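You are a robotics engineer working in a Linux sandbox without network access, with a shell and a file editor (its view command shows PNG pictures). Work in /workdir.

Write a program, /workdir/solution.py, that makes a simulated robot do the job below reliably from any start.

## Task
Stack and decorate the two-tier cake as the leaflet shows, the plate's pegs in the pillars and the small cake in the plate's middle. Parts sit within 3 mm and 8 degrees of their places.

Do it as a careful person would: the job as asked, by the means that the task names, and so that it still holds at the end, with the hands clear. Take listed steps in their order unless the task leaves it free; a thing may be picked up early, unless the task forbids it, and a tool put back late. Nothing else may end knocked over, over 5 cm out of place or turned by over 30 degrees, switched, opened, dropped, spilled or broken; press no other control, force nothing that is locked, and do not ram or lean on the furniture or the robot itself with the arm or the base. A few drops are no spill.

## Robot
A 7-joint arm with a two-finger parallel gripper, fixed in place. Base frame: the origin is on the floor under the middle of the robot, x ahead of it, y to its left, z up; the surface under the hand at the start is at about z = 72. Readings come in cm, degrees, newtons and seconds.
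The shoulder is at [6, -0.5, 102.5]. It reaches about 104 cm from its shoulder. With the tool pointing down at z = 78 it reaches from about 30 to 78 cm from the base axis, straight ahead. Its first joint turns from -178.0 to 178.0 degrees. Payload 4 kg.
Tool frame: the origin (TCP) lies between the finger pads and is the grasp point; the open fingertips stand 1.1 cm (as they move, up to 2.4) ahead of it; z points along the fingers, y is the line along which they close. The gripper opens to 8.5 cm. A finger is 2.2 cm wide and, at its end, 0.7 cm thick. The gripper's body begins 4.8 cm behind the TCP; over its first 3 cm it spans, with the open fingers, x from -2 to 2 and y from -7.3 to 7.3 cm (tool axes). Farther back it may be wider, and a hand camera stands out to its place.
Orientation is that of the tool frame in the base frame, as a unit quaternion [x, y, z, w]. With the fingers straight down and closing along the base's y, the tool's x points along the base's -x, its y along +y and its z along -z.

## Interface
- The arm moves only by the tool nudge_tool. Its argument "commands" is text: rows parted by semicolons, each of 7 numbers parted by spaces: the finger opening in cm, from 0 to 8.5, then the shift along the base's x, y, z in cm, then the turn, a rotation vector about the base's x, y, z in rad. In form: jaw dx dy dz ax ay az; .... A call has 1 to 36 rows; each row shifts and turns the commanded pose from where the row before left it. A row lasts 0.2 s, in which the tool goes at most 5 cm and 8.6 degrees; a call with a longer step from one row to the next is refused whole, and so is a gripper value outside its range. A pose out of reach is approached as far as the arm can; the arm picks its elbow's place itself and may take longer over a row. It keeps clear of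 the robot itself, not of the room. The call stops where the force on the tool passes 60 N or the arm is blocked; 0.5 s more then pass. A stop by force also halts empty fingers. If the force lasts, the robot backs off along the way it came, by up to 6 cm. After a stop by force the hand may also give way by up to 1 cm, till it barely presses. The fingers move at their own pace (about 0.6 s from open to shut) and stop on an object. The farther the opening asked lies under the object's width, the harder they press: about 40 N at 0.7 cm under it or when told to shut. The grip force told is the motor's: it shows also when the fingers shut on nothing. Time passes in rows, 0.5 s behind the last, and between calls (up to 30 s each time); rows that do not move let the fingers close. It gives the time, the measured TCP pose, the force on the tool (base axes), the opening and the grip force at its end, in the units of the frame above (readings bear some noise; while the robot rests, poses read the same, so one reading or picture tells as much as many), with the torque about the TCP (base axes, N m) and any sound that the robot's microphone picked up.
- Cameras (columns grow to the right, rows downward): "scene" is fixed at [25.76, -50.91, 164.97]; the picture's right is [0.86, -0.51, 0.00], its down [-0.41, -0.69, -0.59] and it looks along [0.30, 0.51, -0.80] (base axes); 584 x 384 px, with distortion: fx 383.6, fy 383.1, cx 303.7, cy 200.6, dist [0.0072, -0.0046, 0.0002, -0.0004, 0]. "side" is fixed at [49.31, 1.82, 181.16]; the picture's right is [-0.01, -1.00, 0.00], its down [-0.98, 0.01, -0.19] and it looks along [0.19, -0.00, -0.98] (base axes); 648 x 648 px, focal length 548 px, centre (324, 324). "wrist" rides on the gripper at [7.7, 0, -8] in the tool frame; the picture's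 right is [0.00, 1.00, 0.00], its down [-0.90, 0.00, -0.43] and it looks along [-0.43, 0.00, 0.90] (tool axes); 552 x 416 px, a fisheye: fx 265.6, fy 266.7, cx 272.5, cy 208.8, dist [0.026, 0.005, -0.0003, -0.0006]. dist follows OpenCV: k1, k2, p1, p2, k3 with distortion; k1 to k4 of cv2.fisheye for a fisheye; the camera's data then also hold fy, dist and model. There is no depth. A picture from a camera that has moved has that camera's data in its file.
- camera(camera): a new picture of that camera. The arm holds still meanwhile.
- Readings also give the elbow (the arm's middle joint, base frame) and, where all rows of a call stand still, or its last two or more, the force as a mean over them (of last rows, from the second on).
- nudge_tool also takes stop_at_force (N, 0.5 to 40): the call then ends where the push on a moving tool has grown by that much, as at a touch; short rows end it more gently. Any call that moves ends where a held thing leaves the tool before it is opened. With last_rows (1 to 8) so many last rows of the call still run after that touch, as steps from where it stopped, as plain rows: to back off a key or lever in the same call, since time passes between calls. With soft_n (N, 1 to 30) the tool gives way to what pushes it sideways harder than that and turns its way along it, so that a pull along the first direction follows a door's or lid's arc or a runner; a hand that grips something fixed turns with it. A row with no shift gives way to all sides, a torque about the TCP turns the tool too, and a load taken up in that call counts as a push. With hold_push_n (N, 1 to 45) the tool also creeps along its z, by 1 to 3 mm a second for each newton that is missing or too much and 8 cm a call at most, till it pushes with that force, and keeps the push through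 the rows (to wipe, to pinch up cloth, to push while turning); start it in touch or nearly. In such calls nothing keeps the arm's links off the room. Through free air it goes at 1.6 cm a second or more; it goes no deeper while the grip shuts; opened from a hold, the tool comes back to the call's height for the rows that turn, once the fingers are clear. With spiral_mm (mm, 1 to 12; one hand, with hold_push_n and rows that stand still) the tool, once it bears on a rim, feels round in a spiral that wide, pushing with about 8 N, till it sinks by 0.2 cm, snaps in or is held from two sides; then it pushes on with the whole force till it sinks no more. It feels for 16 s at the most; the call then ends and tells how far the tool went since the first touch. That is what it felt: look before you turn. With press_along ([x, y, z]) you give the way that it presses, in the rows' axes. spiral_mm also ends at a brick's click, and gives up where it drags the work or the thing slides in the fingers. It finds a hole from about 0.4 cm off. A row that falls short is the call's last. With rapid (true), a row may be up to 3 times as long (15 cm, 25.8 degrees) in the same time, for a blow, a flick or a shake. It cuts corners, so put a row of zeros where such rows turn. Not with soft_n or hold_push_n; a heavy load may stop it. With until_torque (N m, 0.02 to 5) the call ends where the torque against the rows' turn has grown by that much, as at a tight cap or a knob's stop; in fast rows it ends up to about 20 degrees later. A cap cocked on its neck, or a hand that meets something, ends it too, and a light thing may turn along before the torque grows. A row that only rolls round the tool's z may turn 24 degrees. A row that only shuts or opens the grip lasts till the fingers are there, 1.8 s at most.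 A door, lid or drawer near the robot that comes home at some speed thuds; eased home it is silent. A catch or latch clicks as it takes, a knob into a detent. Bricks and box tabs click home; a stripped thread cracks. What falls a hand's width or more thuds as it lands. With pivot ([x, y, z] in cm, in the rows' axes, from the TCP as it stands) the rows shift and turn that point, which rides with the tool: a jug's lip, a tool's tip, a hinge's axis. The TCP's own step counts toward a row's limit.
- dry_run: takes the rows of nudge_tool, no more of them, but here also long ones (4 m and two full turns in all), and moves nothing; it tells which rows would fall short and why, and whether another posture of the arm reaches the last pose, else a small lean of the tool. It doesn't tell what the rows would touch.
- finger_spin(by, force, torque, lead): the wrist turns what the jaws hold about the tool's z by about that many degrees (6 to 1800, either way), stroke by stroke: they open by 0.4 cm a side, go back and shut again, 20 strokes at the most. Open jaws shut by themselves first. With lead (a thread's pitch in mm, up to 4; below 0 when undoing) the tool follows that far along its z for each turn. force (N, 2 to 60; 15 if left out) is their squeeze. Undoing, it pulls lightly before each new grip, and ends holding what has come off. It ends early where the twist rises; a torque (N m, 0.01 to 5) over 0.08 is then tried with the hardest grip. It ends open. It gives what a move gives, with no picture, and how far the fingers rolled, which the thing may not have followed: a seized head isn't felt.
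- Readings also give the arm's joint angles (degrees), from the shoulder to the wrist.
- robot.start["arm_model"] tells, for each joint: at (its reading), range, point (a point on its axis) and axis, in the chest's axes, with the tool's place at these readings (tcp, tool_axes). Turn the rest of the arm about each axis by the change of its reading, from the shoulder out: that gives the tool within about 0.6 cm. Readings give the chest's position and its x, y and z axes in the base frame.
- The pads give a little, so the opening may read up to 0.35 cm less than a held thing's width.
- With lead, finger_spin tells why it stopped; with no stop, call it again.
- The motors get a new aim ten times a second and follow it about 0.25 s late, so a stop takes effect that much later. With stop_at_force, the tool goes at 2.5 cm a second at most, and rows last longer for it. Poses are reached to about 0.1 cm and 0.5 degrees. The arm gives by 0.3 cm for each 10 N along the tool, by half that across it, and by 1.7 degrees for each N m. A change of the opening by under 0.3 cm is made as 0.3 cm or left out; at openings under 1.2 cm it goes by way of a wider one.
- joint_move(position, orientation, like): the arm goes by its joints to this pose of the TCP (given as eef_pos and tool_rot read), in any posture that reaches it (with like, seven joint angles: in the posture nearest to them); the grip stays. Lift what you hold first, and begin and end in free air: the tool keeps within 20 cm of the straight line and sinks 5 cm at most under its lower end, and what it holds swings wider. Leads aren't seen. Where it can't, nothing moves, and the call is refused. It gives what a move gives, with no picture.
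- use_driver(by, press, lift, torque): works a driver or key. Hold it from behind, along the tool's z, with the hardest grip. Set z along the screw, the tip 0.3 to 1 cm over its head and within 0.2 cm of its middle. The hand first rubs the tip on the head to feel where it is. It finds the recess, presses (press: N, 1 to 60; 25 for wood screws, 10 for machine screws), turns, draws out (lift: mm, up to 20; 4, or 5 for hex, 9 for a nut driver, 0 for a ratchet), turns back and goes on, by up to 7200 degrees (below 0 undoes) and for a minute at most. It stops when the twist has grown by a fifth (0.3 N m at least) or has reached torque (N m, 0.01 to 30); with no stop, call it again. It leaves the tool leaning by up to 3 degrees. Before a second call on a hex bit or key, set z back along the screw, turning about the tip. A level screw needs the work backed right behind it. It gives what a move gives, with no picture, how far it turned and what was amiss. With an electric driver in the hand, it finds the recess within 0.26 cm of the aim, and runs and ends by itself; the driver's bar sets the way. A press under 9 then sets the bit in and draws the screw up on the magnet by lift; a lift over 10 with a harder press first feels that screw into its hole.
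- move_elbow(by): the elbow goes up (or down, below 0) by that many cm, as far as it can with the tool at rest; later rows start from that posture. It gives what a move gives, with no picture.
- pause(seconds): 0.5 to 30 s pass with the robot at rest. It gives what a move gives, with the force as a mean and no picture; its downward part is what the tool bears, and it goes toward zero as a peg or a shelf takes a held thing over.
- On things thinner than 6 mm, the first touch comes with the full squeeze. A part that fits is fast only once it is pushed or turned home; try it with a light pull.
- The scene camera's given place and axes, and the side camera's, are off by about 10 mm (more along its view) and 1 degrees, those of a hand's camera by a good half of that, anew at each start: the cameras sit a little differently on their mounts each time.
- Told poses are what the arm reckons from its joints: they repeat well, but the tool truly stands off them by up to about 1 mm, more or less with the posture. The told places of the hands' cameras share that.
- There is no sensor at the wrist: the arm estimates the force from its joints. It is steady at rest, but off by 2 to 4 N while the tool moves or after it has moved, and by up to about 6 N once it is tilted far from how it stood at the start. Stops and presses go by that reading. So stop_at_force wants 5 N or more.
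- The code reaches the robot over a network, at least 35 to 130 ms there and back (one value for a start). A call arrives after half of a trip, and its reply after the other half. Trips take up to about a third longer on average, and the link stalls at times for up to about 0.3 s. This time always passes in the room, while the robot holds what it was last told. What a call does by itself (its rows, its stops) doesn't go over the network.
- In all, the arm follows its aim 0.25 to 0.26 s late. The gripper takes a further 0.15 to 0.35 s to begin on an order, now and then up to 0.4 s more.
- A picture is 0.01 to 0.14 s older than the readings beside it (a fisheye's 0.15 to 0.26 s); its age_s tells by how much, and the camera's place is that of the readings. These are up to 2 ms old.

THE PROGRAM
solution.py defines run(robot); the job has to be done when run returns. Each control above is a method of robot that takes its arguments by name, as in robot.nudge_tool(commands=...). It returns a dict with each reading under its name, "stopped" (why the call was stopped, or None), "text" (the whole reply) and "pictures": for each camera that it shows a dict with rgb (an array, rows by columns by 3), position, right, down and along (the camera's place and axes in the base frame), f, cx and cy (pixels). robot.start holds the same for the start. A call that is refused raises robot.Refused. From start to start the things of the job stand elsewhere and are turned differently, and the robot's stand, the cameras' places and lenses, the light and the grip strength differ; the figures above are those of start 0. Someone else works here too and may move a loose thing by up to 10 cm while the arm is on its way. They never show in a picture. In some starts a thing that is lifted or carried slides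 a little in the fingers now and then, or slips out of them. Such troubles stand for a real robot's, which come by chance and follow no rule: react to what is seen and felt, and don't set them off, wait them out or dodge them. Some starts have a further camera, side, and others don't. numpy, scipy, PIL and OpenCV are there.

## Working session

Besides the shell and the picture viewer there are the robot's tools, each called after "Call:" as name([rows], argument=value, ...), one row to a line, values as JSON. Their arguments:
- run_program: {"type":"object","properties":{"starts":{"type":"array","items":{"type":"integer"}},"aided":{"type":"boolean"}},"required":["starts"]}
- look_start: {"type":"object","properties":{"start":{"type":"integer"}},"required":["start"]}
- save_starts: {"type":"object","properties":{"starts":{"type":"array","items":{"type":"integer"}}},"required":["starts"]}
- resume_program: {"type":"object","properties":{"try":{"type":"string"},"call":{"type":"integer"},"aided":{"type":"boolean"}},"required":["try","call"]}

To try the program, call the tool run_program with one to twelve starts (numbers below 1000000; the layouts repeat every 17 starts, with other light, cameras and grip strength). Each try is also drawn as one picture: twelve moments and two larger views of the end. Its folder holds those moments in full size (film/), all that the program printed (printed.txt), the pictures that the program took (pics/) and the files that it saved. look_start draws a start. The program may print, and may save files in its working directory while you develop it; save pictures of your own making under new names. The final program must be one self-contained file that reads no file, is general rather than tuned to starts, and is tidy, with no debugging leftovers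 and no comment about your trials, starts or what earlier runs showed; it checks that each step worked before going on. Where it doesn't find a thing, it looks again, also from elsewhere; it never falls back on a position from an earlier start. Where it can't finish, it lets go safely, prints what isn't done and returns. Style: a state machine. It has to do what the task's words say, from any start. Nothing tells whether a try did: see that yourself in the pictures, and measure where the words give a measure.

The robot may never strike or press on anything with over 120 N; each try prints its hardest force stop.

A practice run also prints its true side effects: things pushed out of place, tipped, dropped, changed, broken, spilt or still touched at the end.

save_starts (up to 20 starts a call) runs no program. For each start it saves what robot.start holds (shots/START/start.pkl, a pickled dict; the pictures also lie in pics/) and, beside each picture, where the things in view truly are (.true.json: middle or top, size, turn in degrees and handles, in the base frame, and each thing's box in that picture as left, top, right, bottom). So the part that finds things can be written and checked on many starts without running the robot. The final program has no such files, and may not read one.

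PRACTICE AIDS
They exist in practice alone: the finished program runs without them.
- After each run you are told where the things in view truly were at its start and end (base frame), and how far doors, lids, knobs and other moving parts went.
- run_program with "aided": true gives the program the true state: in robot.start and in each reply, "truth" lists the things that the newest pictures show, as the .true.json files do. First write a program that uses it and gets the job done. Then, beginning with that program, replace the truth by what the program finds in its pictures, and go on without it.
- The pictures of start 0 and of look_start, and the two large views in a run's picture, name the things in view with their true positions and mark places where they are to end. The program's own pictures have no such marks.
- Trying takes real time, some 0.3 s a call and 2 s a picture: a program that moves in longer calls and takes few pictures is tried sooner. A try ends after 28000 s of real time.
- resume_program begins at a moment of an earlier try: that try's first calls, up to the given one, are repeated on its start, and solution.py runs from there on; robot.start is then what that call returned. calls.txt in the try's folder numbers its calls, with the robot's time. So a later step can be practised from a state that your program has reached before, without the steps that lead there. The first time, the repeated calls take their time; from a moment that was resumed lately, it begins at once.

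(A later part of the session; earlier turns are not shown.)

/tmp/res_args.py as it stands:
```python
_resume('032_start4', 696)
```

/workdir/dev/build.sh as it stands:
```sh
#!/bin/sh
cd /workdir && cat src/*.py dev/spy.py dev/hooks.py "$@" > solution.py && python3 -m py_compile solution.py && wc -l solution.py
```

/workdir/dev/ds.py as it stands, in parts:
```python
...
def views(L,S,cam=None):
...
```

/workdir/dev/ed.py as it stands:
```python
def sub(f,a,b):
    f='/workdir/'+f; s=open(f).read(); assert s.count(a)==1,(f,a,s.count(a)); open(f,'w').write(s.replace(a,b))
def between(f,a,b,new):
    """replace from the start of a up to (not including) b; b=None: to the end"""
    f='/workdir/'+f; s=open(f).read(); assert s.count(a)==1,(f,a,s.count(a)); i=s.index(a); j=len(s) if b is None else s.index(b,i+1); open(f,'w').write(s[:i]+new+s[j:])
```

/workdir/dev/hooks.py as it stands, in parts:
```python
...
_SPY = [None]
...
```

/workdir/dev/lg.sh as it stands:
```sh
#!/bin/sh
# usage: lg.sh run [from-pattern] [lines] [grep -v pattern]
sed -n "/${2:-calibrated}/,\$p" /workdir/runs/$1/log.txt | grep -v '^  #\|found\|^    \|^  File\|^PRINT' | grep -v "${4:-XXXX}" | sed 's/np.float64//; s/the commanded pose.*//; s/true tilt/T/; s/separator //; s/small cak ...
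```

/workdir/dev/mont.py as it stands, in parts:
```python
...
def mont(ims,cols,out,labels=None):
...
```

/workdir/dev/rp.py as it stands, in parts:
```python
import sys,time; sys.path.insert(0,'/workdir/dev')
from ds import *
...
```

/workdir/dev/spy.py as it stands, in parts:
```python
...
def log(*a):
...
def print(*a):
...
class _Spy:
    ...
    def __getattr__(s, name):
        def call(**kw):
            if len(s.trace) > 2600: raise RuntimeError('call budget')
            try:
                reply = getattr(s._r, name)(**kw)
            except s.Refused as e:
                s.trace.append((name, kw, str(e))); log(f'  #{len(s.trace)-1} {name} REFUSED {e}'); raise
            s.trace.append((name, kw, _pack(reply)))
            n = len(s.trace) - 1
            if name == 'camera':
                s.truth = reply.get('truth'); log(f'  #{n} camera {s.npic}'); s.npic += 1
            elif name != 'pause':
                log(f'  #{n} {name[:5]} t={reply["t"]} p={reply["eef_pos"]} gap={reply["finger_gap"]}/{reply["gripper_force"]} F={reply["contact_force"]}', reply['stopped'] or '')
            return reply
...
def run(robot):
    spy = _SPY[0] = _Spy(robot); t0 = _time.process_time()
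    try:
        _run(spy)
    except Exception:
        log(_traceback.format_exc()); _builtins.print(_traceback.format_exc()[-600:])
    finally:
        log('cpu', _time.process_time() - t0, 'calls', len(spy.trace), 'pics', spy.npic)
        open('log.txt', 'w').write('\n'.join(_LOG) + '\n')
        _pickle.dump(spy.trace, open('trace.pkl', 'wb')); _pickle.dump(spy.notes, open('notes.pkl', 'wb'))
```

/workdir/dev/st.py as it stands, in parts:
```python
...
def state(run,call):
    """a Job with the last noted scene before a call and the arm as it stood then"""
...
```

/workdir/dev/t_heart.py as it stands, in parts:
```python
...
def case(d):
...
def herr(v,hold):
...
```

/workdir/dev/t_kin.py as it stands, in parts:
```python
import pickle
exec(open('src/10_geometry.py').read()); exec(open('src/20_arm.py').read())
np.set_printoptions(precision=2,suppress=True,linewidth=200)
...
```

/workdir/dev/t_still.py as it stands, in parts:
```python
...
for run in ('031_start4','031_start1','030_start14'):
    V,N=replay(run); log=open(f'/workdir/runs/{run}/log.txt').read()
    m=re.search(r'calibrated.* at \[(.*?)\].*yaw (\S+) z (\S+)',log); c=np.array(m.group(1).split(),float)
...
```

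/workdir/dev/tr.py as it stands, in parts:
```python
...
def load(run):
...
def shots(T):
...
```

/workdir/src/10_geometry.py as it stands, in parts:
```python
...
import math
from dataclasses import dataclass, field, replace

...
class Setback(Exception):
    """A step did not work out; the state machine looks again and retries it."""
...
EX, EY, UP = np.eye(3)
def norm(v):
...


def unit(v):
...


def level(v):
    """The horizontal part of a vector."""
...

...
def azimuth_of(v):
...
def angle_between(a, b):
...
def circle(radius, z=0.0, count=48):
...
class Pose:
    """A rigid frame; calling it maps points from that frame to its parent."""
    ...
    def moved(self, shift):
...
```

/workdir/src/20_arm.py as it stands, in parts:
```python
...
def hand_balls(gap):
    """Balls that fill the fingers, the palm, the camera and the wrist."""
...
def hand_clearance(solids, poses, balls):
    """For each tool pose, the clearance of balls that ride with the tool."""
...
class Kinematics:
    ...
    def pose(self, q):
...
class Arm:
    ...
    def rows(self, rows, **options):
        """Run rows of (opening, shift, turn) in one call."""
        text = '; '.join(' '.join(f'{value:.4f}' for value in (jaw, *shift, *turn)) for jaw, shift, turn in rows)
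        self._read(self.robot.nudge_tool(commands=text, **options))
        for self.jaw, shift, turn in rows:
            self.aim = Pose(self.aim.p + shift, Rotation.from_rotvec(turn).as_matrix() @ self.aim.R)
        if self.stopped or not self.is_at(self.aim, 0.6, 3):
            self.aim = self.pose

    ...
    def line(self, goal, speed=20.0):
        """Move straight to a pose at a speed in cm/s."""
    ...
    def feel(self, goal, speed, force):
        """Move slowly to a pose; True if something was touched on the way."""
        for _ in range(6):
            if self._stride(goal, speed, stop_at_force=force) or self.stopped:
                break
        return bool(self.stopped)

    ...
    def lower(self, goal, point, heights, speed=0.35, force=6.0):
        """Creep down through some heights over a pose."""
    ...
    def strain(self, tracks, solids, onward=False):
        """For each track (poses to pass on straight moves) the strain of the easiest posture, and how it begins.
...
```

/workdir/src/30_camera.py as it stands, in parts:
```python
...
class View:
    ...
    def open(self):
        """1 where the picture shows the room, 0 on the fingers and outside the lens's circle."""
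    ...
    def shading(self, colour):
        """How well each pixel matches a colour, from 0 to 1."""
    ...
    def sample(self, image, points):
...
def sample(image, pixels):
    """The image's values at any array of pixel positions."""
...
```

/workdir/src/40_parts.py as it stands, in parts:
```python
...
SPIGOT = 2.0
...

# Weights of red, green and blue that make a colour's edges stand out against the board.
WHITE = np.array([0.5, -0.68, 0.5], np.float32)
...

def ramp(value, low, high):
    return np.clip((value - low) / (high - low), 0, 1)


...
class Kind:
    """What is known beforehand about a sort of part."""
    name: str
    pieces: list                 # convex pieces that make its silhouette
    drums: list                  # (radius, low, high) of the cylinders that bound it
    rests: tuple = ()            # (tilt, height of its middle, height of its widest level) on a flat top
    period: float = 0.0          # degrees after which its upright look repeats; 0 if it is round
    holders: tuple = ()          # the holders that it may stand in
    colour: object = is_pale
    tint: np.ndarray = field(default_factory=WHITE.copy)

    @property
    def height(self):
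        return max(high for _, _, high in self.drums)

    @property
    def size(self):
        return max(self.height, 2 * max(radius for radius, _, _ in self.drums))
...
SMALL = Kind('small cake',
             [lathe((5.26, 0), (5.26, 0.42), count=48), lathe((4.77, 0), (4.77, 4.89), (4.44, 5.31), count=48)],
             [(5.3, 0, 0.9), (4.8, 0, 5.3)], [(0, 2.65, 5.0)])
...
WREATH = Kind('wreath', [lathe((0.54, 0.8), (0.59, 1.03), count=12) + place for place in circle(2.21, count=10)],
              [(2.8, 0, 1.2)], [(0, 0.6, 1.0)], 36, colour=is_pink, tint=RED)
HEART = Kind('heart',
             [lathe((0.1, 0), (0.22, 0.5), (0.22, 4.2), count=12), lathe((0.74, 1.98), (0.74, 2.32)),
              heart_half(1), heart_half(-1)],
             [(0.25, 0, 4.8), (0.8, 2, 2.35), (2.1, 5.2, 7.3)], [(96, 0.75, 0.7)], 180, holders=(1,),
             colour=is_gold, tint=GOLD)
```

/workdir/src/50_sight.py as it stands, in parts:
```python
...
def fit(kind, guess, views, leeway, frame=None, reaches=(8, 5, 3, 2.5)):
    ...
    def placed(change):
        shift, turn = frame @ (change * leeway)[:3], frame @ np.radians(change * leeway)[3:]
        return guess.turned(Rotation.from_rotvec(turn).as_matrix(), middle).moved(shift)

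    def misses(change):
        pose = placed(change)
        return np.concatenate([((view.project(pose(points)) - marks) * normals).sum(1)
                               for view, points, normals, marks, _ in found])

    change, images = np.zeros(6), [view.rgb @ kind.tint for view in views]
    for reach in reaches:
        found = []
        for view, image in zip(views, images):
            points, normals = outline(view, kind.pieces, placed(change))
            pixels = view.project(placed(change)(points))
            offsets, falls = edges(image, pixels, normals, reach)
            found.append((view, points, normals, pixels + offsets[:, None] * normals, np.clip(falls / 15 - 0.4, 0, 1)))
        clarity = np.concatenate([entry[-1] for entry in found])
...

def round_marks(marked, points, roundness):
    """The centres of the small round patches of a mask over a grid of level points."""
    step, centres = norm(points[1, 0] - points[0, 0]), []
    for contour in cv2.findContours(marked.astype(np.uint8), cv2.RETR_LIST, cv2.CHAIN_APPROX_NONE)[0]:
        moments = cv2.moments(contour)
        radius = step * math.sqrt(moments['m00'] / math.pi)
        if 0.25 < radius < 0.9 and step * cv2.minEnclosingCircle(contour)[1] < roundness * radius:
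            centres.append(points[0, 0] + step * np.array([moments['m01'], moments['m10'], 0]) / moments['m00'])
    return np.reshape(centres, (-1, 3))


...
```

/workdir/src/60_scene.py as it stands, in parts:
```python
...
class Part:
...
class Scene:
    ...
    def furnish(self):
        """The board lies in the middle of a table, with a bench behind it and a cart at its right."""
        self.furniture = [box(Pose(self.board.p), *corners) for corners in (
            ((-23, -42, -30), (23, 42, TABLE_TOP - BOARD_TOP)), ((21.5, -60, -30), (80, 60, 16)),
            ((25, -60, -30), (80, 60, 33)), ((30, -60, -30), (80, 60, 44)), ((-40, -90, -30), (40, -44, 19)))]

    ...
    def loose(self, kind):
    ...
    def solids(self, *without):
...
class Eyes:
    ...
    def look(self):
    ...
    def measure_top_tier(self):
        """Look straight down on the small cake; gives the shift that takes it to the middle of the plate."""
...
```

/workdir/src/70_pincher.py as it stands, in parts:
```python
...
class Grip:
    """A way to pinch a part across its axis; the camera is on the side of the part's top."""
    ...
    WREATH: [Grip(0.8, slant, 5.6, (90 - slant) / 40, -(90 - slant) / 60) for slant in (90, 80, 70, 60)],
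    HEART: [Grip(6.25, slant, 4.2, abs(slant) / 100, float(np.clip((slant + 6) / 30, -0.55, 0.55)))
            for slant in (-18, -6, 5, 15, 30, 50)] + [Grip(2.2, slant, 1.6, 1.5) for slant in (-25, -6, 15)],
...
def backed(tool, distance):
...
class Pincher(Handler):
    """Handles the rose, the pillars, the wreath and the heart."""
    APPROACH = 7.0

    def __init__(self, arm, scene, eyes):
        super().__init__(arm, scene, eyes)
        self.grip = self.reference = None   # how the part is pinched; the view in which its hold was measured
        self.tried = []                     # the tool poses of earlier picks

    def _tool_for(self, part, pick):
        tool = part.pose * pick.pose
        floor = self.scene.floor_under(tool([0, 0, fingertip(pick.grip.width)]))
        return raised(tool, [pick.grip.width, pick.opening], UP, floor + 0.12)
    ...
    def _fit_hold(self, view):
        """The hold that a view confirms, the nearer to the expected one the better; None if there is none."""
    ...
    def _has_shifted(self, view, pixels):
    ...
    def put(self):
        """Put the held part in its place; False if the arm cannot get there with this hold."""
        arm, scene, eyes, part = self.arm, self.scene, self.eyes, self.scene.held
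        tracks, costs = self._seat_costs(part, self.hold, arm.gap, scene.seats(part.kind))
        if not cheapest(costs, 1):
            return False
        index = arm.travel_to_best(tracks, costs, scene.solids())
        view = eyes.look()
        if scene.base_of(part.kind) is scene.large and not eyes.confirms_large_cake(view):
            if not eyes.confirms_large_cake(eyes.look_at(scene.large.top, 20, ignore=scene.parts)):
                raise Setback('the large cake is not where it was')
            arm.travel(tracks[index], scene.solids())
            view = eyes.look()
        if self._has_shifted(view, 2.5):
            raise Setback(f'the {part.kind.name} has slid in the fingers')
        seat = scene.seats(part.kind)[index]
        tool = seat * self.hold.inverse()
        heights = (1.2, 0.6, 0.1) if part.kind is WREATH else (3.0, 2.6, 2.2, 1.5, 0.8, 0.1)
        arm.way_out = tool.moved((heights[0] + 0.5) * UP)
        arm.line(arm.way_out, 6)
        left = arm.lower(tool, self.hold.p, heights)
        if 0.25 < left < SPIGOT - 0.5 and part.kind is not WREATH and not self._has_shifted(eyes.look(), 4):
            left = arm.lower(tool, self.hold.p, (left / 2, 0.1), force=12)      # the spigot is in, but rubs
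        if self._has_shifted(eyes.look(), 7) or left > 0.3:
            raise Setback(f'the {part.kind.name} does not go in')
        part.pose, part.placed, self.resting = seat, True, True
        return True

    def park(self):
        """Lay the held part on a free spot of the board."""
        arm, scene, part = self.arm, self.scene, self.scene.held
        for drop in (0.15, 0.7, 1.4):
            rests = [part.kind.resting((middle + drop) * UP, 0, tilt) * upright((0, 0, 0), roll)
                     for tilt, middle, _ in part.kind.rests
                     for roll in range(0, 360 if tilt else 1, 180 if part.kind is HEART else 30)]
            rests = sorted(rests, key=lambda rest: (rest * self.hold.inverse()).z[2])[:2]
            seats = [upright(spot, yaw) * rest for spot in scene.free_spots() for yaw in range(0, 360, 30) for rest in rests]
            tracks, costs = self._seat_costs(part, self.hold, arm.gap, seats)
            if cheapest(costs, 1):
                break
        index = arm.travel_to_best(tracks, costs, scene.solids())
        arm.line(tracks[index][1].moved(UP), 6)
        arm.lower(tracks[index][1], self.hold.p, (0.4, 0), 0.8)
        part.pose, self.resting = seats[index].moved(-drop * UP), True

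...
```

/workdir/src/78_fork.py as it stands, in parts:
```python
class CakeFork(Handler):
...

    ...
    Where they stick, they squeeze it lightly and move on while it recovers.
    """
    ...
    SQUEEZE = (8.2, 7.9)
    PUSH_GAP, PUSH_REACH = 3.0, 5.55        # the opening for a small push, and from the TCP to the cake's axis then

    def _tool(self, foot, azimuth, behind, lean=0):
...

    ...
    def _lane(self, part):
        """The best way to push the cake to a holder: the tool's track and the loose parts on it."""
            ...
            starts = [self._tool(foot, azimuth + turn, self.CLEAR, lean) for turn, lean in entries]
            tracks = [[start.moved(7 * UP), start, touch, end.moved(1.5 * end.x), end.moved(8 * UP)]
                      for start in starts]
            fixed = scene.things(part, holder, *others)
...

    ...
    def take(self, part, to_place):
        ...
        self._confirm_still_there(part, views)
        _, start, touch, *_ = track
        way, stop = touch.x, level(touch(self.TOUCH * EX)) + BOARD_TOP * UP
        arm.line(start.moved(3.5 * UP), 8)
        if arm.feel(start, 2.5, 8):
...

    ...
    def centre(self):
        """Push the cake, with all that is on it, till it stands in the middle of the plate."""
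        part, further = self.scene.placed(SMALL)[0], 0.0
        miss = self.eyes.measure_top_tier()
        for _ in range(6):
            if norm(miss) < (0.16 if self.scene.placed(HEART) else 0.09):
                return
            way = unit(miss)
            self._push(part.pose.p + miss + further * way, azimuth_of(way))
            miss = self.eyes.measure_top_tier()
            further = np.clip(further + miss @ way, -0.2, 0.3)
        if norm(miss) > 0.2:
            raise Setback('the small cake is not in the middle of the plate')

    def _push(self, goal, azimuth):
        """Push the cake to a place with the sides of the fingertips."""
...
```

```bash
cd /workdir && cat dev/spy.py | head -80; cat dev/tr.py | head -40; cat > /tmp/f.py <<'E'
import sys,re; sys.path.insert(0,'/workdir/dev')
from rp import *
for f in sorted(glob.glob('/workdir/runs/03[46]*/log.txt')):
    txt=open(f).read(); T=None
    for m in re.finditer(r'== put heart.*call (\d+)',txt):
        nxt=txt[m.end():]; nxt=nxt[:nxt.index('@ ==')]
        if 'creep' not in nxt: continue
        T=T or pickle.load(open(f[:-7]+'trace.pkl','rb')); n=int(m.group(1))
        out=[]
        for t in T[n:n+22]:
            if t[0]=='nudge_tool' and 'stop_at_force' in t[1] and isinstance(t[2],dict): out.append('%.2f:%.1f%s'%(t[2]['eef_pos'][2],t[2]['contact_force'][2],'*' if t[2]['stopped'] else ''))
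            elif t[0]=='pause' and out: out.append('P%.1f'%t[2]['contact_force'][2]); break
        print(f.split('/')[-2],'MISS' if 'SETBACK' in nxt else 'ok',*out)
E
python3 /tmp/f.py
```

```text
# ---- development recorder
import pickle as _pickle, traceback as _traceback, time as _time, builtins as _builtins
np.set_printoptions(precision=2, suppress=True, linewidth=200)
_LOG = []
def log(*a):
    _LOG.append(' '.join(str(x) for x in a))
def print(*a):
    log('PRINT', *a); _builtins.print(*a)
def _pack(reply):
    r = {k: v for k, v in reply.items() if k not in ('text', 'pictures')}
    r['pictures'] = {n: {**p, 'rgb': cv2.imencode('.png', p['rgb'])[1]} for n, p in (reply.get('pictures') or {}).items()}
    return r
class _Spy:
    def __init__(s, robot):
        s._r = robot; s.start = robot.start; s.Refused = robot.Refused
        s.trace = [('start', {}, _pack(robot.start))]; s.truth = robot.start.get('truth'); s.npic = 0; s.notes = []
    def __getattr__(s, name):
        def call(**kw):
            if len(s.trace) > 2600: raise RuntimeError('call budget')
            try:
                reply = getattr(s._r, name)(**kw)
            except s.Refused as e:
                s.trace.append((name, kw, str(e))); log(f'  #{len(s.trace)-1} {name} REFUSED {e}'); raise
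            s.trace.append((name, kw, _pack(reply)))
            n = len(s.trace) - 1
            if name == 'camera':
                s.truth = reply.get('truth'); log(f'  #{n} camera {s.npic}'); s.npic += 1
            elif name != 'pause':
                log(f'  #{n} {name[:5]} t={reply["t"]} p={reply["eef_pos"]} gap={reply["finger_gap"]}/{reply["gripper_force"]} F={reply["contact_force"]}', reply['stopped'] or '')
            return reply
        return call
_run = run
def run(robot):
    spy = _SPY[0] = _Spy(robot); t0 = _time.process_time()
    try:
        _run(spy)
    except Exception:
        log(_traceback.format_exc()); _builtins.print(_traceback.format_exc()[-600:])
    finally:
        log('cpu', _time.process_time() - t0, 'calls', len(spy.trace), 'pics', spy.npic)
        open('log.txt', 'w').write('\n'.join(_LOG) + '\n')
        _pickle.dump(spy.trace, open('trace.pkl', 'wb')); _pickle.dump(spy.notes, open('notes.pkl', 'wb'))
import pickle,cv2,numpy as np,glob,sys
def load(run):
    f=glob.glob(f'/workdir/runs/{run}*/trace.pkl') if not str(run).endswith('pkl') else [run]
    T=pickle.load(open(sorted(f)[0],'rb'))
    for n,k,r in T:
        if isinstance(r,dict):
            for p in r['pictures'].values(): p['rgb']=cv2.imdecode(p['rgb'],cv2.IMREAD_UNCHANGED)
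    return T
def shots(T):
    out=[]; last=None
    for i,(n,k,r) in enumerate(T):
        if not isinstance(r,dict): continue
        if 'eef_pos' in r: last=r
        if n=='camera' and 'wrist' in r['pictures']: out.append(dict(call=i,name=k.get('name',''),pic=r['pictures']['wrist'],state=last,truth=r.get('truth')))
    return out
if __name__=='__main__':
    from mont import mont
    S=shots(load(sys.argv[1])); idx=[i for i in eval(sys.argv[2]) if i<len(S)]; cols=int(sys.argv[3]); sc=float(sys.argv[4]) if len(sys.argv)>4 else 1
    mont([cv2.resize(S[i]['pic']['rgb'],None,fx=sc,fy=sc,interpolation=cv2.INTER_CUBIC if sc>1 else cv2.INTER_AREA) for i in idx],cols,'/workdir/v/m.png',[f"{i} {S[i]['name']}" for i in idx])
034_start1 ok 99.80:-3.4 99.49:-3.7 99.03:-4.2 98.32:-3.9 97.66:-2.3 96.93:-4.5 P-4.5
034_start2 ok 99.57:-3.9 99.14:-2.5 98.76:-3.6 97.99:-1.8 97.33:-3.6 96.62:-3.2 P-3.2
034_start3 MISS 100.20:3.3 99.69:0.7 99.32:1.8 98.72:3.2 98.29:2.0* P1.6
034_start3 ok 99.64:1.9 99.28:2.9 98.87:2.7 98.14:1.8 97.47:2.4 96.76:1.7 P1.8
034_start5 ok 99.71:-2.4 99.36:-2.3 98.90:-1.1 98.26:-1.6 97.47:-0.7 96.76:-2.4 P-2.5
034_start6 ok 99.74:-1.3 99.28:-1.4 98.95:-0.8 98.24:1.6 97.45:-2.0 96.88:1.3 P2.0
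036_start10 ok 99.35:1.2 99.02:0.7 98.55:1.6 97.86:1.8 97.20:1.8 96.43:0.9 P1.2
036_start11 ok 99.61:-0.7 99.20:-2.0 98.80:-0.8 98.07:-0.8 97.30:-2.1 96.70:-1.1 P-1.1
036_start7 ok 99.32:4.8 98.94:5.1 98.50:4.3 97.89:6.4 97.33:9.4 97.27:8.6* P8.2
036_start7 ok 100.27:0.7 99.90:0.8 99.51:0.9 98.76:0.7 98.04:1.4 97.53:4.6 P4.5
036_start7 ok 99.64:-0.1 99.19:-0.8 98.78:-0.7 98.07:0.9 97.37:-0.8 96.66:0.2 P-0.5
036_start7 ok 100.64:2.0 100.17:2.3 99.89:1.9 99.04:3.6 98.61:2.5* P2.0
036_start8 ok 99.49:0.2 99.09:0.1 98.77:-0.9 97.97:-1.3 97.26:0.1 96.54:-0.4 P-0.3
036_start9 ok 100.10:5.4 99.78:4.3 99.39:3.7 98.59:4.6 97.98:7.5 97.76:8.2* P7.5
```

```bash
cd /workdir && cat > /tmp/f.py <<'E'
import sys,re; sys.path.insert(0,'/workdir/dev')
from rp import *
ims=[];lab=[]
for run in ('036_start7','036_start8','036_start9','036_start11'):
    txt=open(f'/workdir/runs/{run}/log.txt').read(); S=tr.shots(tr.load(run))
    for k in ('wreath','heart'):
        for m in re.finditer(r'== put %s.*pic (\d+)'%k,txt):
            nxt=txt[m.end():]; nxt=nxt[:nxt.index('@ ==')]
            if 'creep' not in nxt: continue
            n=int(m.group(1))
            for j in ((0,) if k=='wreath' else (0,1)):
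                ims.append(S[n+j]['pic']['rgb'][60:400,110:450]); lab.append(f'{run[4:]} {k} {n+j}')
            break
mont(ims,3,'/workdir/v/m.png',lab)
E
python3 /tmp/f.py
```

```text
(no output)
```

View /workdir/v/m.png

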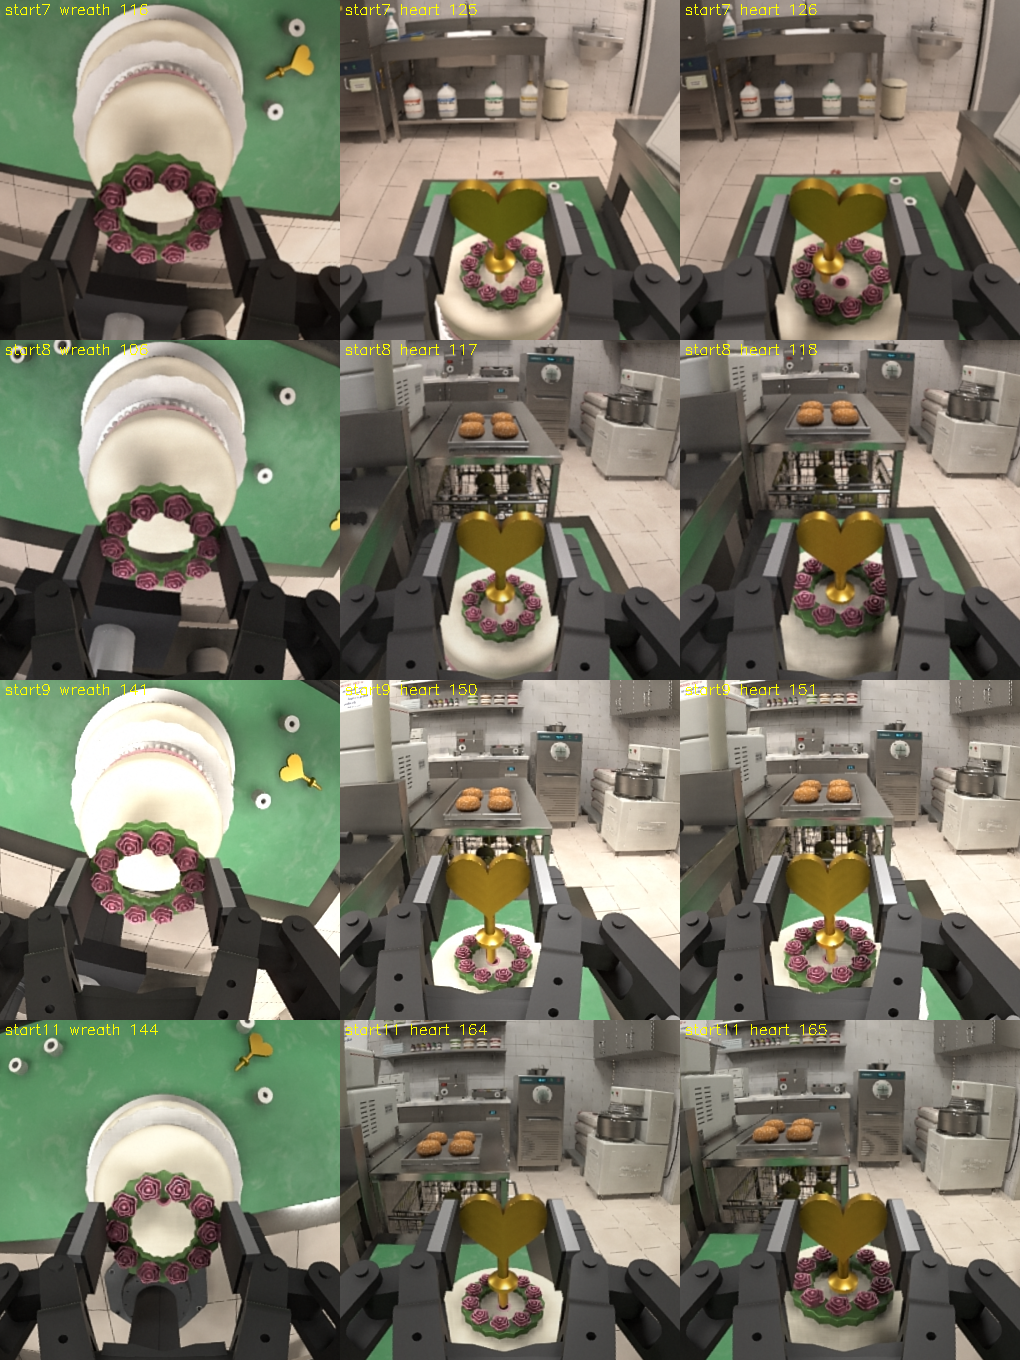

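```bash
cd /workdir && grep -n "tint" src/*.py && python3 - <<'E'
import sys; sys.path.insert(0,'dev')
from ed import *
between('src/40_parts.py',"# Weights of red","\n\ndef ramp",'''# Weights of red, green and blue that make a colour's edges stand out against the board; the strongest row counts.
WHITE = ((0.5, -0.68, 0.5),)
RED = ((1, -1, 0),)
GOLD = ((0.56, -0.2, -0.25), (0.2, 0.78, -1.3))     # the second row is for gold that mirrors the board
''')
sub('src/40_parts.py',"    tint: np.ndarray = field(default_factory=WHITE.copy)","    tint: tuple = WHITE")
sub('src/10_geometry.py',"from dataclasses import dataclass, field, replace","from dataclasses import dataclass, replace")
sub('src/50_sight.py',"[view.rgb @ kind.tint for view in views]","[(view.rgb @ np.float32(kind.tint).T).max(-1) for view in views]")
sub('src/50_sight.py',"def round_marks(",'''def sinking(wreath, before, after):
    """By how much the wreath at a pose has sunk between two views."""
    points = np.vstack([wreath(circle(radius, 1.0, 90)) for radius in np.arange(1.6, 2.9, 0.1)])
    points = points[before.sample(before.shading(is_pink), points) > 0.3]
    if len(points) < 100:
        raise Setback('the wreath is not seen')
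    depths = np.arange(-0.2, 1.2, 0.05)
    changes = norm(after.sample(after.rgb, points - depths[:, None, None] * UP) - before.sample(before.rgb, points))
    return depths[np.minimum(changes, 60).mean(1).argmin()]


def round_marks(''')
between('src/70_pincher.py',"        heights = (1.2, 0.6, 0.1) if","    def park(self)",'''        arm.way_out = tool.moved((1.7 if part.kind is WREATH else 3.5) * UP)
        arm.line(arm.way_out, 6)
        if part.kind is WREATH:
            left = arm.lower(tool, self.hold.p, (1.2, 0.6, 0.1))
        elif part.kind is HEART:
            left = arm.lower(self._find_hole(tool), self.hold.p, (0.7, 0.1))
        else:
            left = arm.lower(tool, self.hold.p, (3.0, 2.6, 2.2, 1.5, 0.8, 0.1))
            if 0.25 < left < SPIGOT - 0.5 and not self._has_shifted(eyes.look(), 4):
                left = arm.lower(tool, self.hold.p, (left / 2, 0.1), force=12)      # the spigot is in, but rubs
        if self._has_shifted(eyes.look(), 7) or left > 0.3:
            raise Setback(f'the {part.kind.name} does not go in')
        part.pose, part.placed, self.resting = seat, True, True
        return True

    def _find_hole(self, tool):
        """Try the heart's tip around its place till it enters without pressing the soft cake, and the wreath, down."""
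        arm, wreath = self.arm, self.scene.placed(WREATH)[0]
        for ahead, aside in self.PROBES:
            goal = tool.moved(ahead * np.cross(tool.y, UP) + aside * tool.y)
            arm.lower(goal, self.hold.p, (3.0, 2.6, 2.2))
            before = self.eyes.look()
            if self._has_shifted(before, 4):
                raise Setback('the heart has slid in the fingers')
            left = arm.lower(goal, self.hold.p, (1.7, 1.3))
            if sinking(wreath.pose, before, self.eyes.look()) < 0.22 and left < 0.25:
                return goal
            arm.line(goal.moved(3 * UP), 2)
        raise Setback('the heart does not find its hole')

''')
sub('src/70_pincher.py',"    APPROACH = 7.0\n","    APPROACH = 7.0\n    PROBES = ((0, 0), (0.28, 0), (-0.28, 0), (0, 0.28), (0, -0.28), (0.55, 0), (-0.55, 0))\n")
sub('src/70_pincher.py',"Grip(6.25, slant, 4.2, abs(slant) / 100,","Grip(6.25, slant, 4.2, (slant / 40) ** 2,")
E
cat >> dev/hooks.py <<'E'
_sinking = sinking
def sinking(*a):
    r = _sinking(*a); log('@   sinking %.2f' % r, [(t['name'][:5], t['centre']) for t in _SPY[0].truth or [] if t['name'] in ('sugar wreath', 'heart topper')]); return r
E
sh dev/build.sh; cat dev/res.sh; cat > /tmp/a.py <<'E'
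import sys; sys.path.insert(0,'/workdir/dev')
from t_heart import *
class S_: pass
for i,d in enumerate(D):
    if i in (10,21): continue
    V,b,a=case(d); v=V[0]
    p=Pincher(None,S_(),None); p.scene.held=Part(HEART,Pose()); p.hold=b; p.grip=Grip(d['grip'][0],d['grip'][1],4.2)
    h=p._fit_hold(v); print(i,d['grip'],*herr(v,h)) if d['grip'][1]==50 or i%4==0 else 0
E
python3 /tmp/a.py
```

```text
src/40_parts.py:65:    tint: np.ndarray = field(default_factory=WHITE.copy)
src/40_parts.py:117:            colour=is_red, tint=RED)
src/40_parts.py:119:              [(2.8, 0, 1.2)], [(0, 0.6, 1.0)], 36, colour=is_pink, tint=RED)
src/40_parts.py:124:             colour=is_gold, tint=GOLD)
src/50_sight.py:62:    change, images = np.zeros(6), [view.rgb @ kind.tint for view in views]
2330 solution.py
#!/bin/sh
# usage: res.sh run call
cd /workdir && echo "_resume('$1', $2)" > /tmp/res_args.py && sh dev/build.sh dev/resume.py /tmp/res_args.py
0 (6.25, 50) [ 0.08  0.01 -0.07] 0.38388125020661623
1 (6.25, 50) [ 0.03 -0.08 -0.07] -1.9068686713928351
4 (6.25, 5) [-0.07  0.07 -0.06] -0.18422281767146842
8 (6.25, -6) [-0.03 -0.    0.03] 0.5798832165235979
12 (6.25, -6) [-0.1   0.01  0.05] 1.6182441786090749
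16 (6.25, -6) [ 0.03  0.06 -0.02] -0.43123736148291414
20 (6.25, 50) [-0.35 -0.12  0.44] -2.2745914864667887
```

```bash
cd /workdir && python3 - <<'E'
import sys; sys.path.insert(0,'dev')
from ed import *
between('src/78_fork.py',"        part, further = self.scene.placed(SMALL)[0], 0.0","        if norm(miss) > 0.2:",'''        part, further = self.scene.placed(SMALL)[0], 0.0
        miss = self.eyes.measure_top_tier()
        for _ in range(6):
            if norm(miss) < (0.17 if self.scene.placed(HEART) else 0.11):
                return
            way = unit(miss)
            goal = part.pose.p + miss + self.PLAY * way
            self._push(goal + further * way, azimuth_of(way))
            miss = self.eyes.measure_top_tier()
            further = np.clip(further + 0.7 * (goal - part.pose.p) @ way, -0.2, 0.3)
''')
sub('src/78_fork.py',"    PUSH_GAP,","    PLAY = 0.05                             # how far the plate yields to a push\n    PUSH_GAP,")
sub('src/60_scene.py',"((-40, -90, -30), (40, -44, 19)))]","((-40, -90, -30), (40, -44, 19)),\n            ((-40, -90, 9.5), (40, -42.7, 15)))]")
E
sh dev/build.sh; cat dev/t_lane.py; sh dev/lg.sh 036_start0 "take small" 14 "^  #"
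```

```text
2333 solution.py
import sys; sys.path.insert(0,'/workdir/dev')
from t_plan2 import *
for i in eval(sys.argv[1]):
    job=world(i); s=job.scene; arm=job.arm
    while len(s.loose(PILLAR))<4: s.parts.append(Part(PILLAR,Pose()))
    stage(job,SMALL); H=job.handlers[SMALL]; part=s.loose(SMALL)[0]
    print(i,s.board.p.round(1), s.board.inverse()(part.pose.p).round(1), 'large',s.board.inverse()(s.large.pose.p).round(1))
    try: t,_=H._lane(part); print('  own', round(azimuth_of(t[1].x)), round(azimuth_of(t[2].x)), round(angle_between(t[1].z,-UP)))
    except Setback as e: print(e)
    s.parts=[p for p in s.parts if p.placed or p is part]
    for x in np.arange(17.5,-18,-3.5):
        row=''
        for y in np.arange(-2.7,-37,-2):
            part.pose=s.board*Pose((x,y,0))
            if clearance(s.things(part),SMALL.balls(part.pose)[None,:,:3],SMALL.balls(part.pose)[:,3])[0]<0: row+=' '; continue
            try: t,_=H._lane(part); row+=str(int(np.argmin([norm(h.pose.p-t[2](9.65*EX)*[1,1,0]-73*UP) for h in s.holders])))
            except Setback: row+='X'
        print('%6.1f'%x,row)
== take small [58.4 -39.74 75.71] call 517 pic 72
fit small pics [72, 73] shares [0.87 0.85] moved [0.09 0.22 -0.11] turn 5.5 at [58.49 -39.52 75.6] tilt 11 err [-0.01 0.08 -0.] T 11 yaw -119.0
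NOT flat at [58.49 -39.52 75.6] tilt 11 err [-0.01 0.08 -0.] T 11 yaw -119.0
fit small pics [72, 73, 74] shares [0.87 0.86 0.95] moved [0.01 0. 0.03] turn 0.1 at [58.51 -39.52 75.63] tilt 11 err [0.01 0.08 0.03] T 11 yaw -119.0
NOT flat at [58.51 -39.52 75.63] tilt 11 err [0.01 0.08 0.03] T 11 yaw -119.0
SETBACK the hand met something beside the small
== recover small [58.51 -39.52 75.63] call 532 pic 75
== survey small [58.51 -39.52 75.63] call 533 pic 75
fit large cake pics [78, 75, 79] shares [0.88 0.53 0.28] moved [0.03 -0.01 0.] turn 0.1 at [72.64 -3.51 76.88] tilt 0 err [-0.06 0.09 0.08] T 0 yaw -4.0
== choose at 558
== take small [58.48 -39.54 75.56] call 559 pic 81
fit small pics [81, 82] shares [0.93 0.86] moved [0.01 0. 0.05] turn 2.2 at [58.49 -39.54 75.6] tilt 11 err [-0.01 0.06 0.] T 11 yaw -119.0
NOT flat at [58.49 -39.54 75.6] tilt 11 err [-0.01 0.06 0.] T 11 yaw -119.0
fit small pics [81, 82, 83] shares [0.95 0.85 0.95] moved [0.01 0.01 0.01] turn 0.5 at [58.5 -39.53 75.61] tilt 11 err [0. 0.07 0.01] T 11 yaw -119.0
```

```bash
cd /workdir && cat > /tmp/c.py <<'E'
import sys; sys.path.insert(0,'/workdir/dev')
from st import *
job=state('036_start0',517); s=job.scene; arm=job.arm; H=job.handlers[SMALL]; part=s.loose(SMALL)[0]
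N=pickle.load(open('/workdir/runs/036_start0/notes.pkl','rb'))
part.pose=Pose(*[n for n in N if n[0]=='fit' and n[1]=='small cake'][0][4])
print(s.board.p, azimuth_of(s.board.x), part.middle, part.pose.z)
hand=hand_balls(8.5); foot=level(part.middle)+73*UP
for holder in s.holders[:2]:
  az=azimuth_of(holder.pose.p-foot); print('az',az)
  for turn in (0,14,-14,28,-28):
    for lean in (0,12,24,32):
        st=H._tool(foot,az+turn,H.CLEAR,lean)
        v=[st.moved(h*UP) for h in (0,2,4,7)]; z=[backed(st,h) for h in (0,1,2,3,4,7)]
        print(turn,lean,'room vert %.2f along %.2f'%(hand_clearance(s.furniture[1:],v,hand).min(),hand_clearance(s.furniture[1:],z,hand).min()),'cake vert %.2f along %.2f'%(hand_clearance(SMALL.solids(part.pose),v,hand).min(),hand_clearance(SMALL.solids(part.pose),z,hand).min()),'strain %.1f'%arm.strain([z],s.solids(part))[0][0])
try: t,_=H._lane(part); print('  own', round(azimuth_of(t[1].x)), round(azimuth_of(t[2].x)), round(angle_between(t[1].z,-UP)))
except Setback as e: print(e)
E
python3 /tmp/c.py; grep -n "^  #53[0-2]" runs/036_start0/log.txt
```

```text
[64.39 -2.86 73.  ] 0.029043418401236924 [ 58.49 -39.52  75.6 ] [ 0.01 -0.2   0.98]
az 76.37178271970399
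0 0 room vert -2.81 along -2.81 cake vert 0.60 along 0.60 strain 0.1
0 12 room vert -1.13 along -0.54 cake vert 0.66 along 0.52 strain 0.1
0 24 room vert -1.11 along -0.12 cake vert 0.42 along 0.38 strain 0.1
0 32 room vert -1.25 along -0.18 cake vert 0.19 along 0.15 strain 0.1
14 0 room vert -2.95 along -2.95 cake vert 0.66 along 0.66 strain 0.2
14 12 room vert -0.57 along -0.57 cake vert 0.67 along 0.60 strain 0.2
14 24 room vert -0.45 along 0.85 cake vert 0.45 along 0.32 strain 0.1
14 32 room vert -0.52 along 0.78 cake vert 0.21 along 0.18 strain 0.2
-14 0 room vert -2.81 along -2.85 cake vert 0.58 along 0.58 strain 0.1
-14 12 room vert -2.05 along -1.55 cake vert 0.60 along 0.46 strain 0.1
-14 24 room vert -1.53 along -0.70 cake vert 0.44 along 0.42 strain 0.1
-14 32 room vert -1.49 along -0.76 cake vert 0.17 along 0.17 strain 0.1
28 0 room vert -2.80 along -2.80 cake vert 0.61 along 0.61 strain 0.2
28 12 room vert -1.17 along -0.61 cake vert 0.67 along 0.53 strain 0.2
28 24 room vert -1.11 along -0.16 cake vert 0.42 along 0.35 strain 0.2
28 32 room vert -1.25 along -0.22 cake vert 0.20 along 0.14 strain 0.2
-28 0 room vert -3.32 along -3.32 cake vert 0.59 along 0.59 strain 0.1
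-28 12 room vert -2.71 along -2.22 cake vert 0.58 along 0.43 strain 0.1
-28 24 room vert -2.08 along -1.21 cake vert 0.46 along 0.41 strain 0.1
-28 32 room vert -1.68 along -0.86 cake vert 0.15 along 0.15 strain 0.1
az 53.75160808705475
0 0 room vert -3.18 along -3.24 cake vert 0.59 along 0.59 strain 0.1
0 12 room vert -2.51 along -1.99 cake vert 0.58 along 0.44 strain 0.1
0 24 room vert -1.83 along -1.02 cake vert 0.45 along 0.41 strain 0.1
0 32 room vert -1.63 along -0.88 cake vert 0.16 along 0.16 strain 0.1
14 0 room vert -2.58 along -2.58 cake vert 0.59 along 0.59 strain 0.1
14 12 room vert -1.67 along -1.28 cake vert 0.62 along 0.48 strain 0.1
14 24 room vert -1.36 along -0.53 cake vert 0.43 along 0.42 strain 0.1
14 32 room vert -1.32 along -0.59 cake vert 0.18 along 0.18 strain 0.1
-14 0 room vert -3.38 along -3.38 cake vert 0.59 along 0.59 strain 0.1
-14 12 room vert -2.84 along -2.35 cake vert 0.58 along 0.43 strain 0.1
-14 24 room vert -2.34 along -1.49 cake vert 0.46 along 0.41 strain 0.1
-14 32 room vert -2.00 along -1.01 cake vert 0.15 along 0.15 strain 0.1
28 0 room vert -2.90 along -2.90 cake vert 0.62 along 0.62 strain 0.2
28 12 room vert -0.83 along -0.54 cake vert 0.68 along 0.55 strain 0.1
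28 24 room vert -0.93 along 0.23 cake vert 0.42 along 0.34 strain 0.1
28 32 room vert -0.97 along 0.17 cake vert 0.20 along 0.13 strain 0.1
-28 0 room vert -3.07 along -3.15 cake vert 0.58 along 0.58 strain 0.1
-28 12 room vert -2.76 along -2.40 cake vert 0.60 along 0.45 strain 0.1
-28 24 room vert -2.40 along -1.81 cake vert 0.45 along 0.41 strain 0.1
-28 32 room vert -2.16 along -1.40 cake vert 0.15 along 0.15 strain inf
the small cake cannot be pushed to a holder
626:  #530 nudge t=787.1 p=[58.45, -44.5, 80.1] gap=8.47/0.2 F=[0.2, 0.9, 1.0] 
627:  #531 nudge t=789.0 p=[58.59, -44.55, 77.89] gap=8.47/0.0 F=[0.7, -0.6, 0.2] stopped in row 7: the force on the tool changed by as much as was asked; the commanded pose now lies on the row's line, as far along as the tool got
631:  #532 nudge t=791.2 p=[58.43, -44.47, 83.55] gap=8.47/0.1 F=[2.2, 0.5, -1.6] 
```

```bash
cd /workdir && python3 - <<'E'
import sys; sys.path.insert(0,'dev')
from ed import *
sub('src/78_fork.py',"""            tracks = [[start.moved(7 * UP), start, touch, end.moved(1.5 * end.x), end.moved(8 * UP)]
                      for start in starts]""","""            tracks = [[backed(start, back) for back in (7, 3, 1.5, 0)] + [touch, end.moved(1.5 * end.x), backed(end, 8)]
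                      for start in starts]""")
sub('src/78_fork.py',"        _, start, touch, *_ = track\n","        start, touch = track[3:5]\n")
sub('src/78_fork.py',"arm.line(start.moved(3.5 * UP), 8)","arm.line(backed(start, 3.5), 8)")
E
sh dev/build.sh; sed -i 's/print(turn,lean.*/pass/; s/t\[1\]/t[3]/g; s/t\[2\]/t[4]/g' /tmp/c.py; sed -i 's/t\[1\]/t[3]/g; s/t\[2\]/t[4]/g' dev/t_lane.py; python3 /tmp/c.py; cat dev/resume.py; grep "choose at" runs/036_start7/log.txt | tail -8 | tr '\n' ' '
cat > /tmp/off.py <<'E'
Pincher.PROBES = ((0.5, 0), (-0.5, 0), (0, 0.5), (0.3, 0), (0, 0))
E
echo "_resume('036_start7', 824)" > /tmp/res_args.py && sh dev/build.sh dev/resume.py /tmp/res_args.py /tmp/off.py
```

```text
2333 solution.py
[64.39 -2.86 73.  ] 0.029043418401236924 [ 58.49 -39.52  75.6 ] [ 0.01 -0.2   0.98]
az 76.37178271970399
az 53.75160808705475
  own 90 76 24


# ---- development: go on from a saved state
def _resume(run, call):
    notes = _pickle.load(open(f'/workdir/runs/{run}/notes.pkl', 'rb'))
    first = _pickle.load(open(f'/workdir/runs/{run}/trace.pkl', 'rb'))[0][2]
    _, _, board, parts, corr, gain, centred = [n for n in notes if n[0] == 'state' and n[1] == call][0]
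    kinds = {k.name: k for k in (LARGE, *Job.ORDER)}; init = Job.__init__; _BASE[0] = call
    def start(job, robot):
        robot.start = {**first, **robot.pause(seconds=0.5), 'arm_model': first['arm_model']}
        now, robot.start = robot.start, first; robot.trace[0] = ('start', {}, first)
        init(job, robot); job.arm._read(now); job.arm.aim = job.arm.pose; job.arm.jaw = min(now['finger_gap'], 8.5)
        sc = job.scene; sc.set_board(Pose(*board)); sc.furnish(); sc.unseen = []
        sc.parts = [Part(kinds[k], Pose(p, R), placed) for k, p, R, placed in parts]; sc.large = sc.parts[0]
        cam = job.eyes.camera; cam.correction = Pose(*corr); cam.gain = gain; cam.doubt = 0.25; job.centred = centred
        robot.notes.append(('cal', *corr)); log('@ calibrated before')
        def once(): del job.survey; return job.choose
        job.survey = once
    Job.__init__ = start
@ == choose at 941 @ == choose at 947 @ == choose at 1054 @ == choose at 1060 @ == choose at 1117 @ == choose at 1244 @ == choose at 1285 @ == choose at 1324 2354 solution.py
```

Call:
resume_program(try="036_start7", call=824, aided=true)

```text
start 7: the program ran to its end; ended at 1529 s after 237 calls; force stops 0; side effects: none; picture: runs/037_start7/film.png
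truly, at the start (base frame, cm): large iced cake middle [59.8, 1.4, 76.8], turned -91.0 degrees; cake pillar middle [67.8, 22.7, 74.1], turned 5.0 degrees; cake pillar middle [63.5, 26.4, 74.1], turned -2.0 degrees; cake pillar middle [62.7, 33.8, 74.1], turned -55.0 degrees; cake pillar middle [69.3, 30.8, 74.1], turned 55.0 degrees; sugar rose middle [55.7, -34.4, 75.3], turned 80.0 degrees; separator plate middle [49.4, 26.7, 73.7], turned -75.0 degrees; small iced cake middle [52.9, -16.6, 75.6], turned 3.0 degrees; sugar wreath middle [70.0, -29.3, 73.6], turned 87.0 degrees; heart topper middle [66.6, -14.4, 73.7], turned 37.0 degrees; green prep board middle [61.3, 1.4, 73.6], turned -91.0 degrees
truly, at the end (base frame, cm): large iced cake middle [60.0, 1.3, 76.8], turned -91.0 degrees; cake pillar middle [56.6, 4.8, 82.7], turned 67.0 degrees; cake pillar middle [63.4, 4.7, 82.7], turned 49.0 degrees; cake pillar middle [63.3, -2.1, 82.7], turned 88.0 degrees; cake pillar middle [56.5, -2.0, 82.7], turned 155.0 degrees; sugar rose middle [59.9, 1.4, 81.0], turned 94.0 degrees; separator plate middle [59.9, 1.3, 86.4], turned -91.0 degrees; small iced cake middle [59.9, 1.3, 89.8], turned 0.0 degrees; sugar wreath middle [59.8, 1.3, 93.1], turned 102.0 degrees; heart topper middle [60.0, 1.3, 94.2], turned -180.0 degrees; green prep board middle [61.4, 1.4, 73.6], turned -91.0 degrees
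truly, parts that move: pasta roller crank turns from 0 (shut) to 360 (open) degrees: -0 at the start, -0 to -0 on the way, -0 at the end; cooking apple basket slides from 0 (shut) to 250 (open) mm: 0 at the start, 0 to 0 on the way, 0 at the end; pasta roller front roll turns from 0 (shut) to 360 (open) degrees: 0 at the start, 0 to 0 on the way, 0 at the end; pasta roller back roll turns from 0 (shut) to 360 (open) degrees: -0 at the start, -0 to -0 on the way, -0 at the end
Setback: the heart does not go in.
Setback: the heart is not seen between the fingers.
Setback: the heart is not seen between the fingers.
Setback: the heart is not seen between the fingers.
The cake is stacked and decorated.
```

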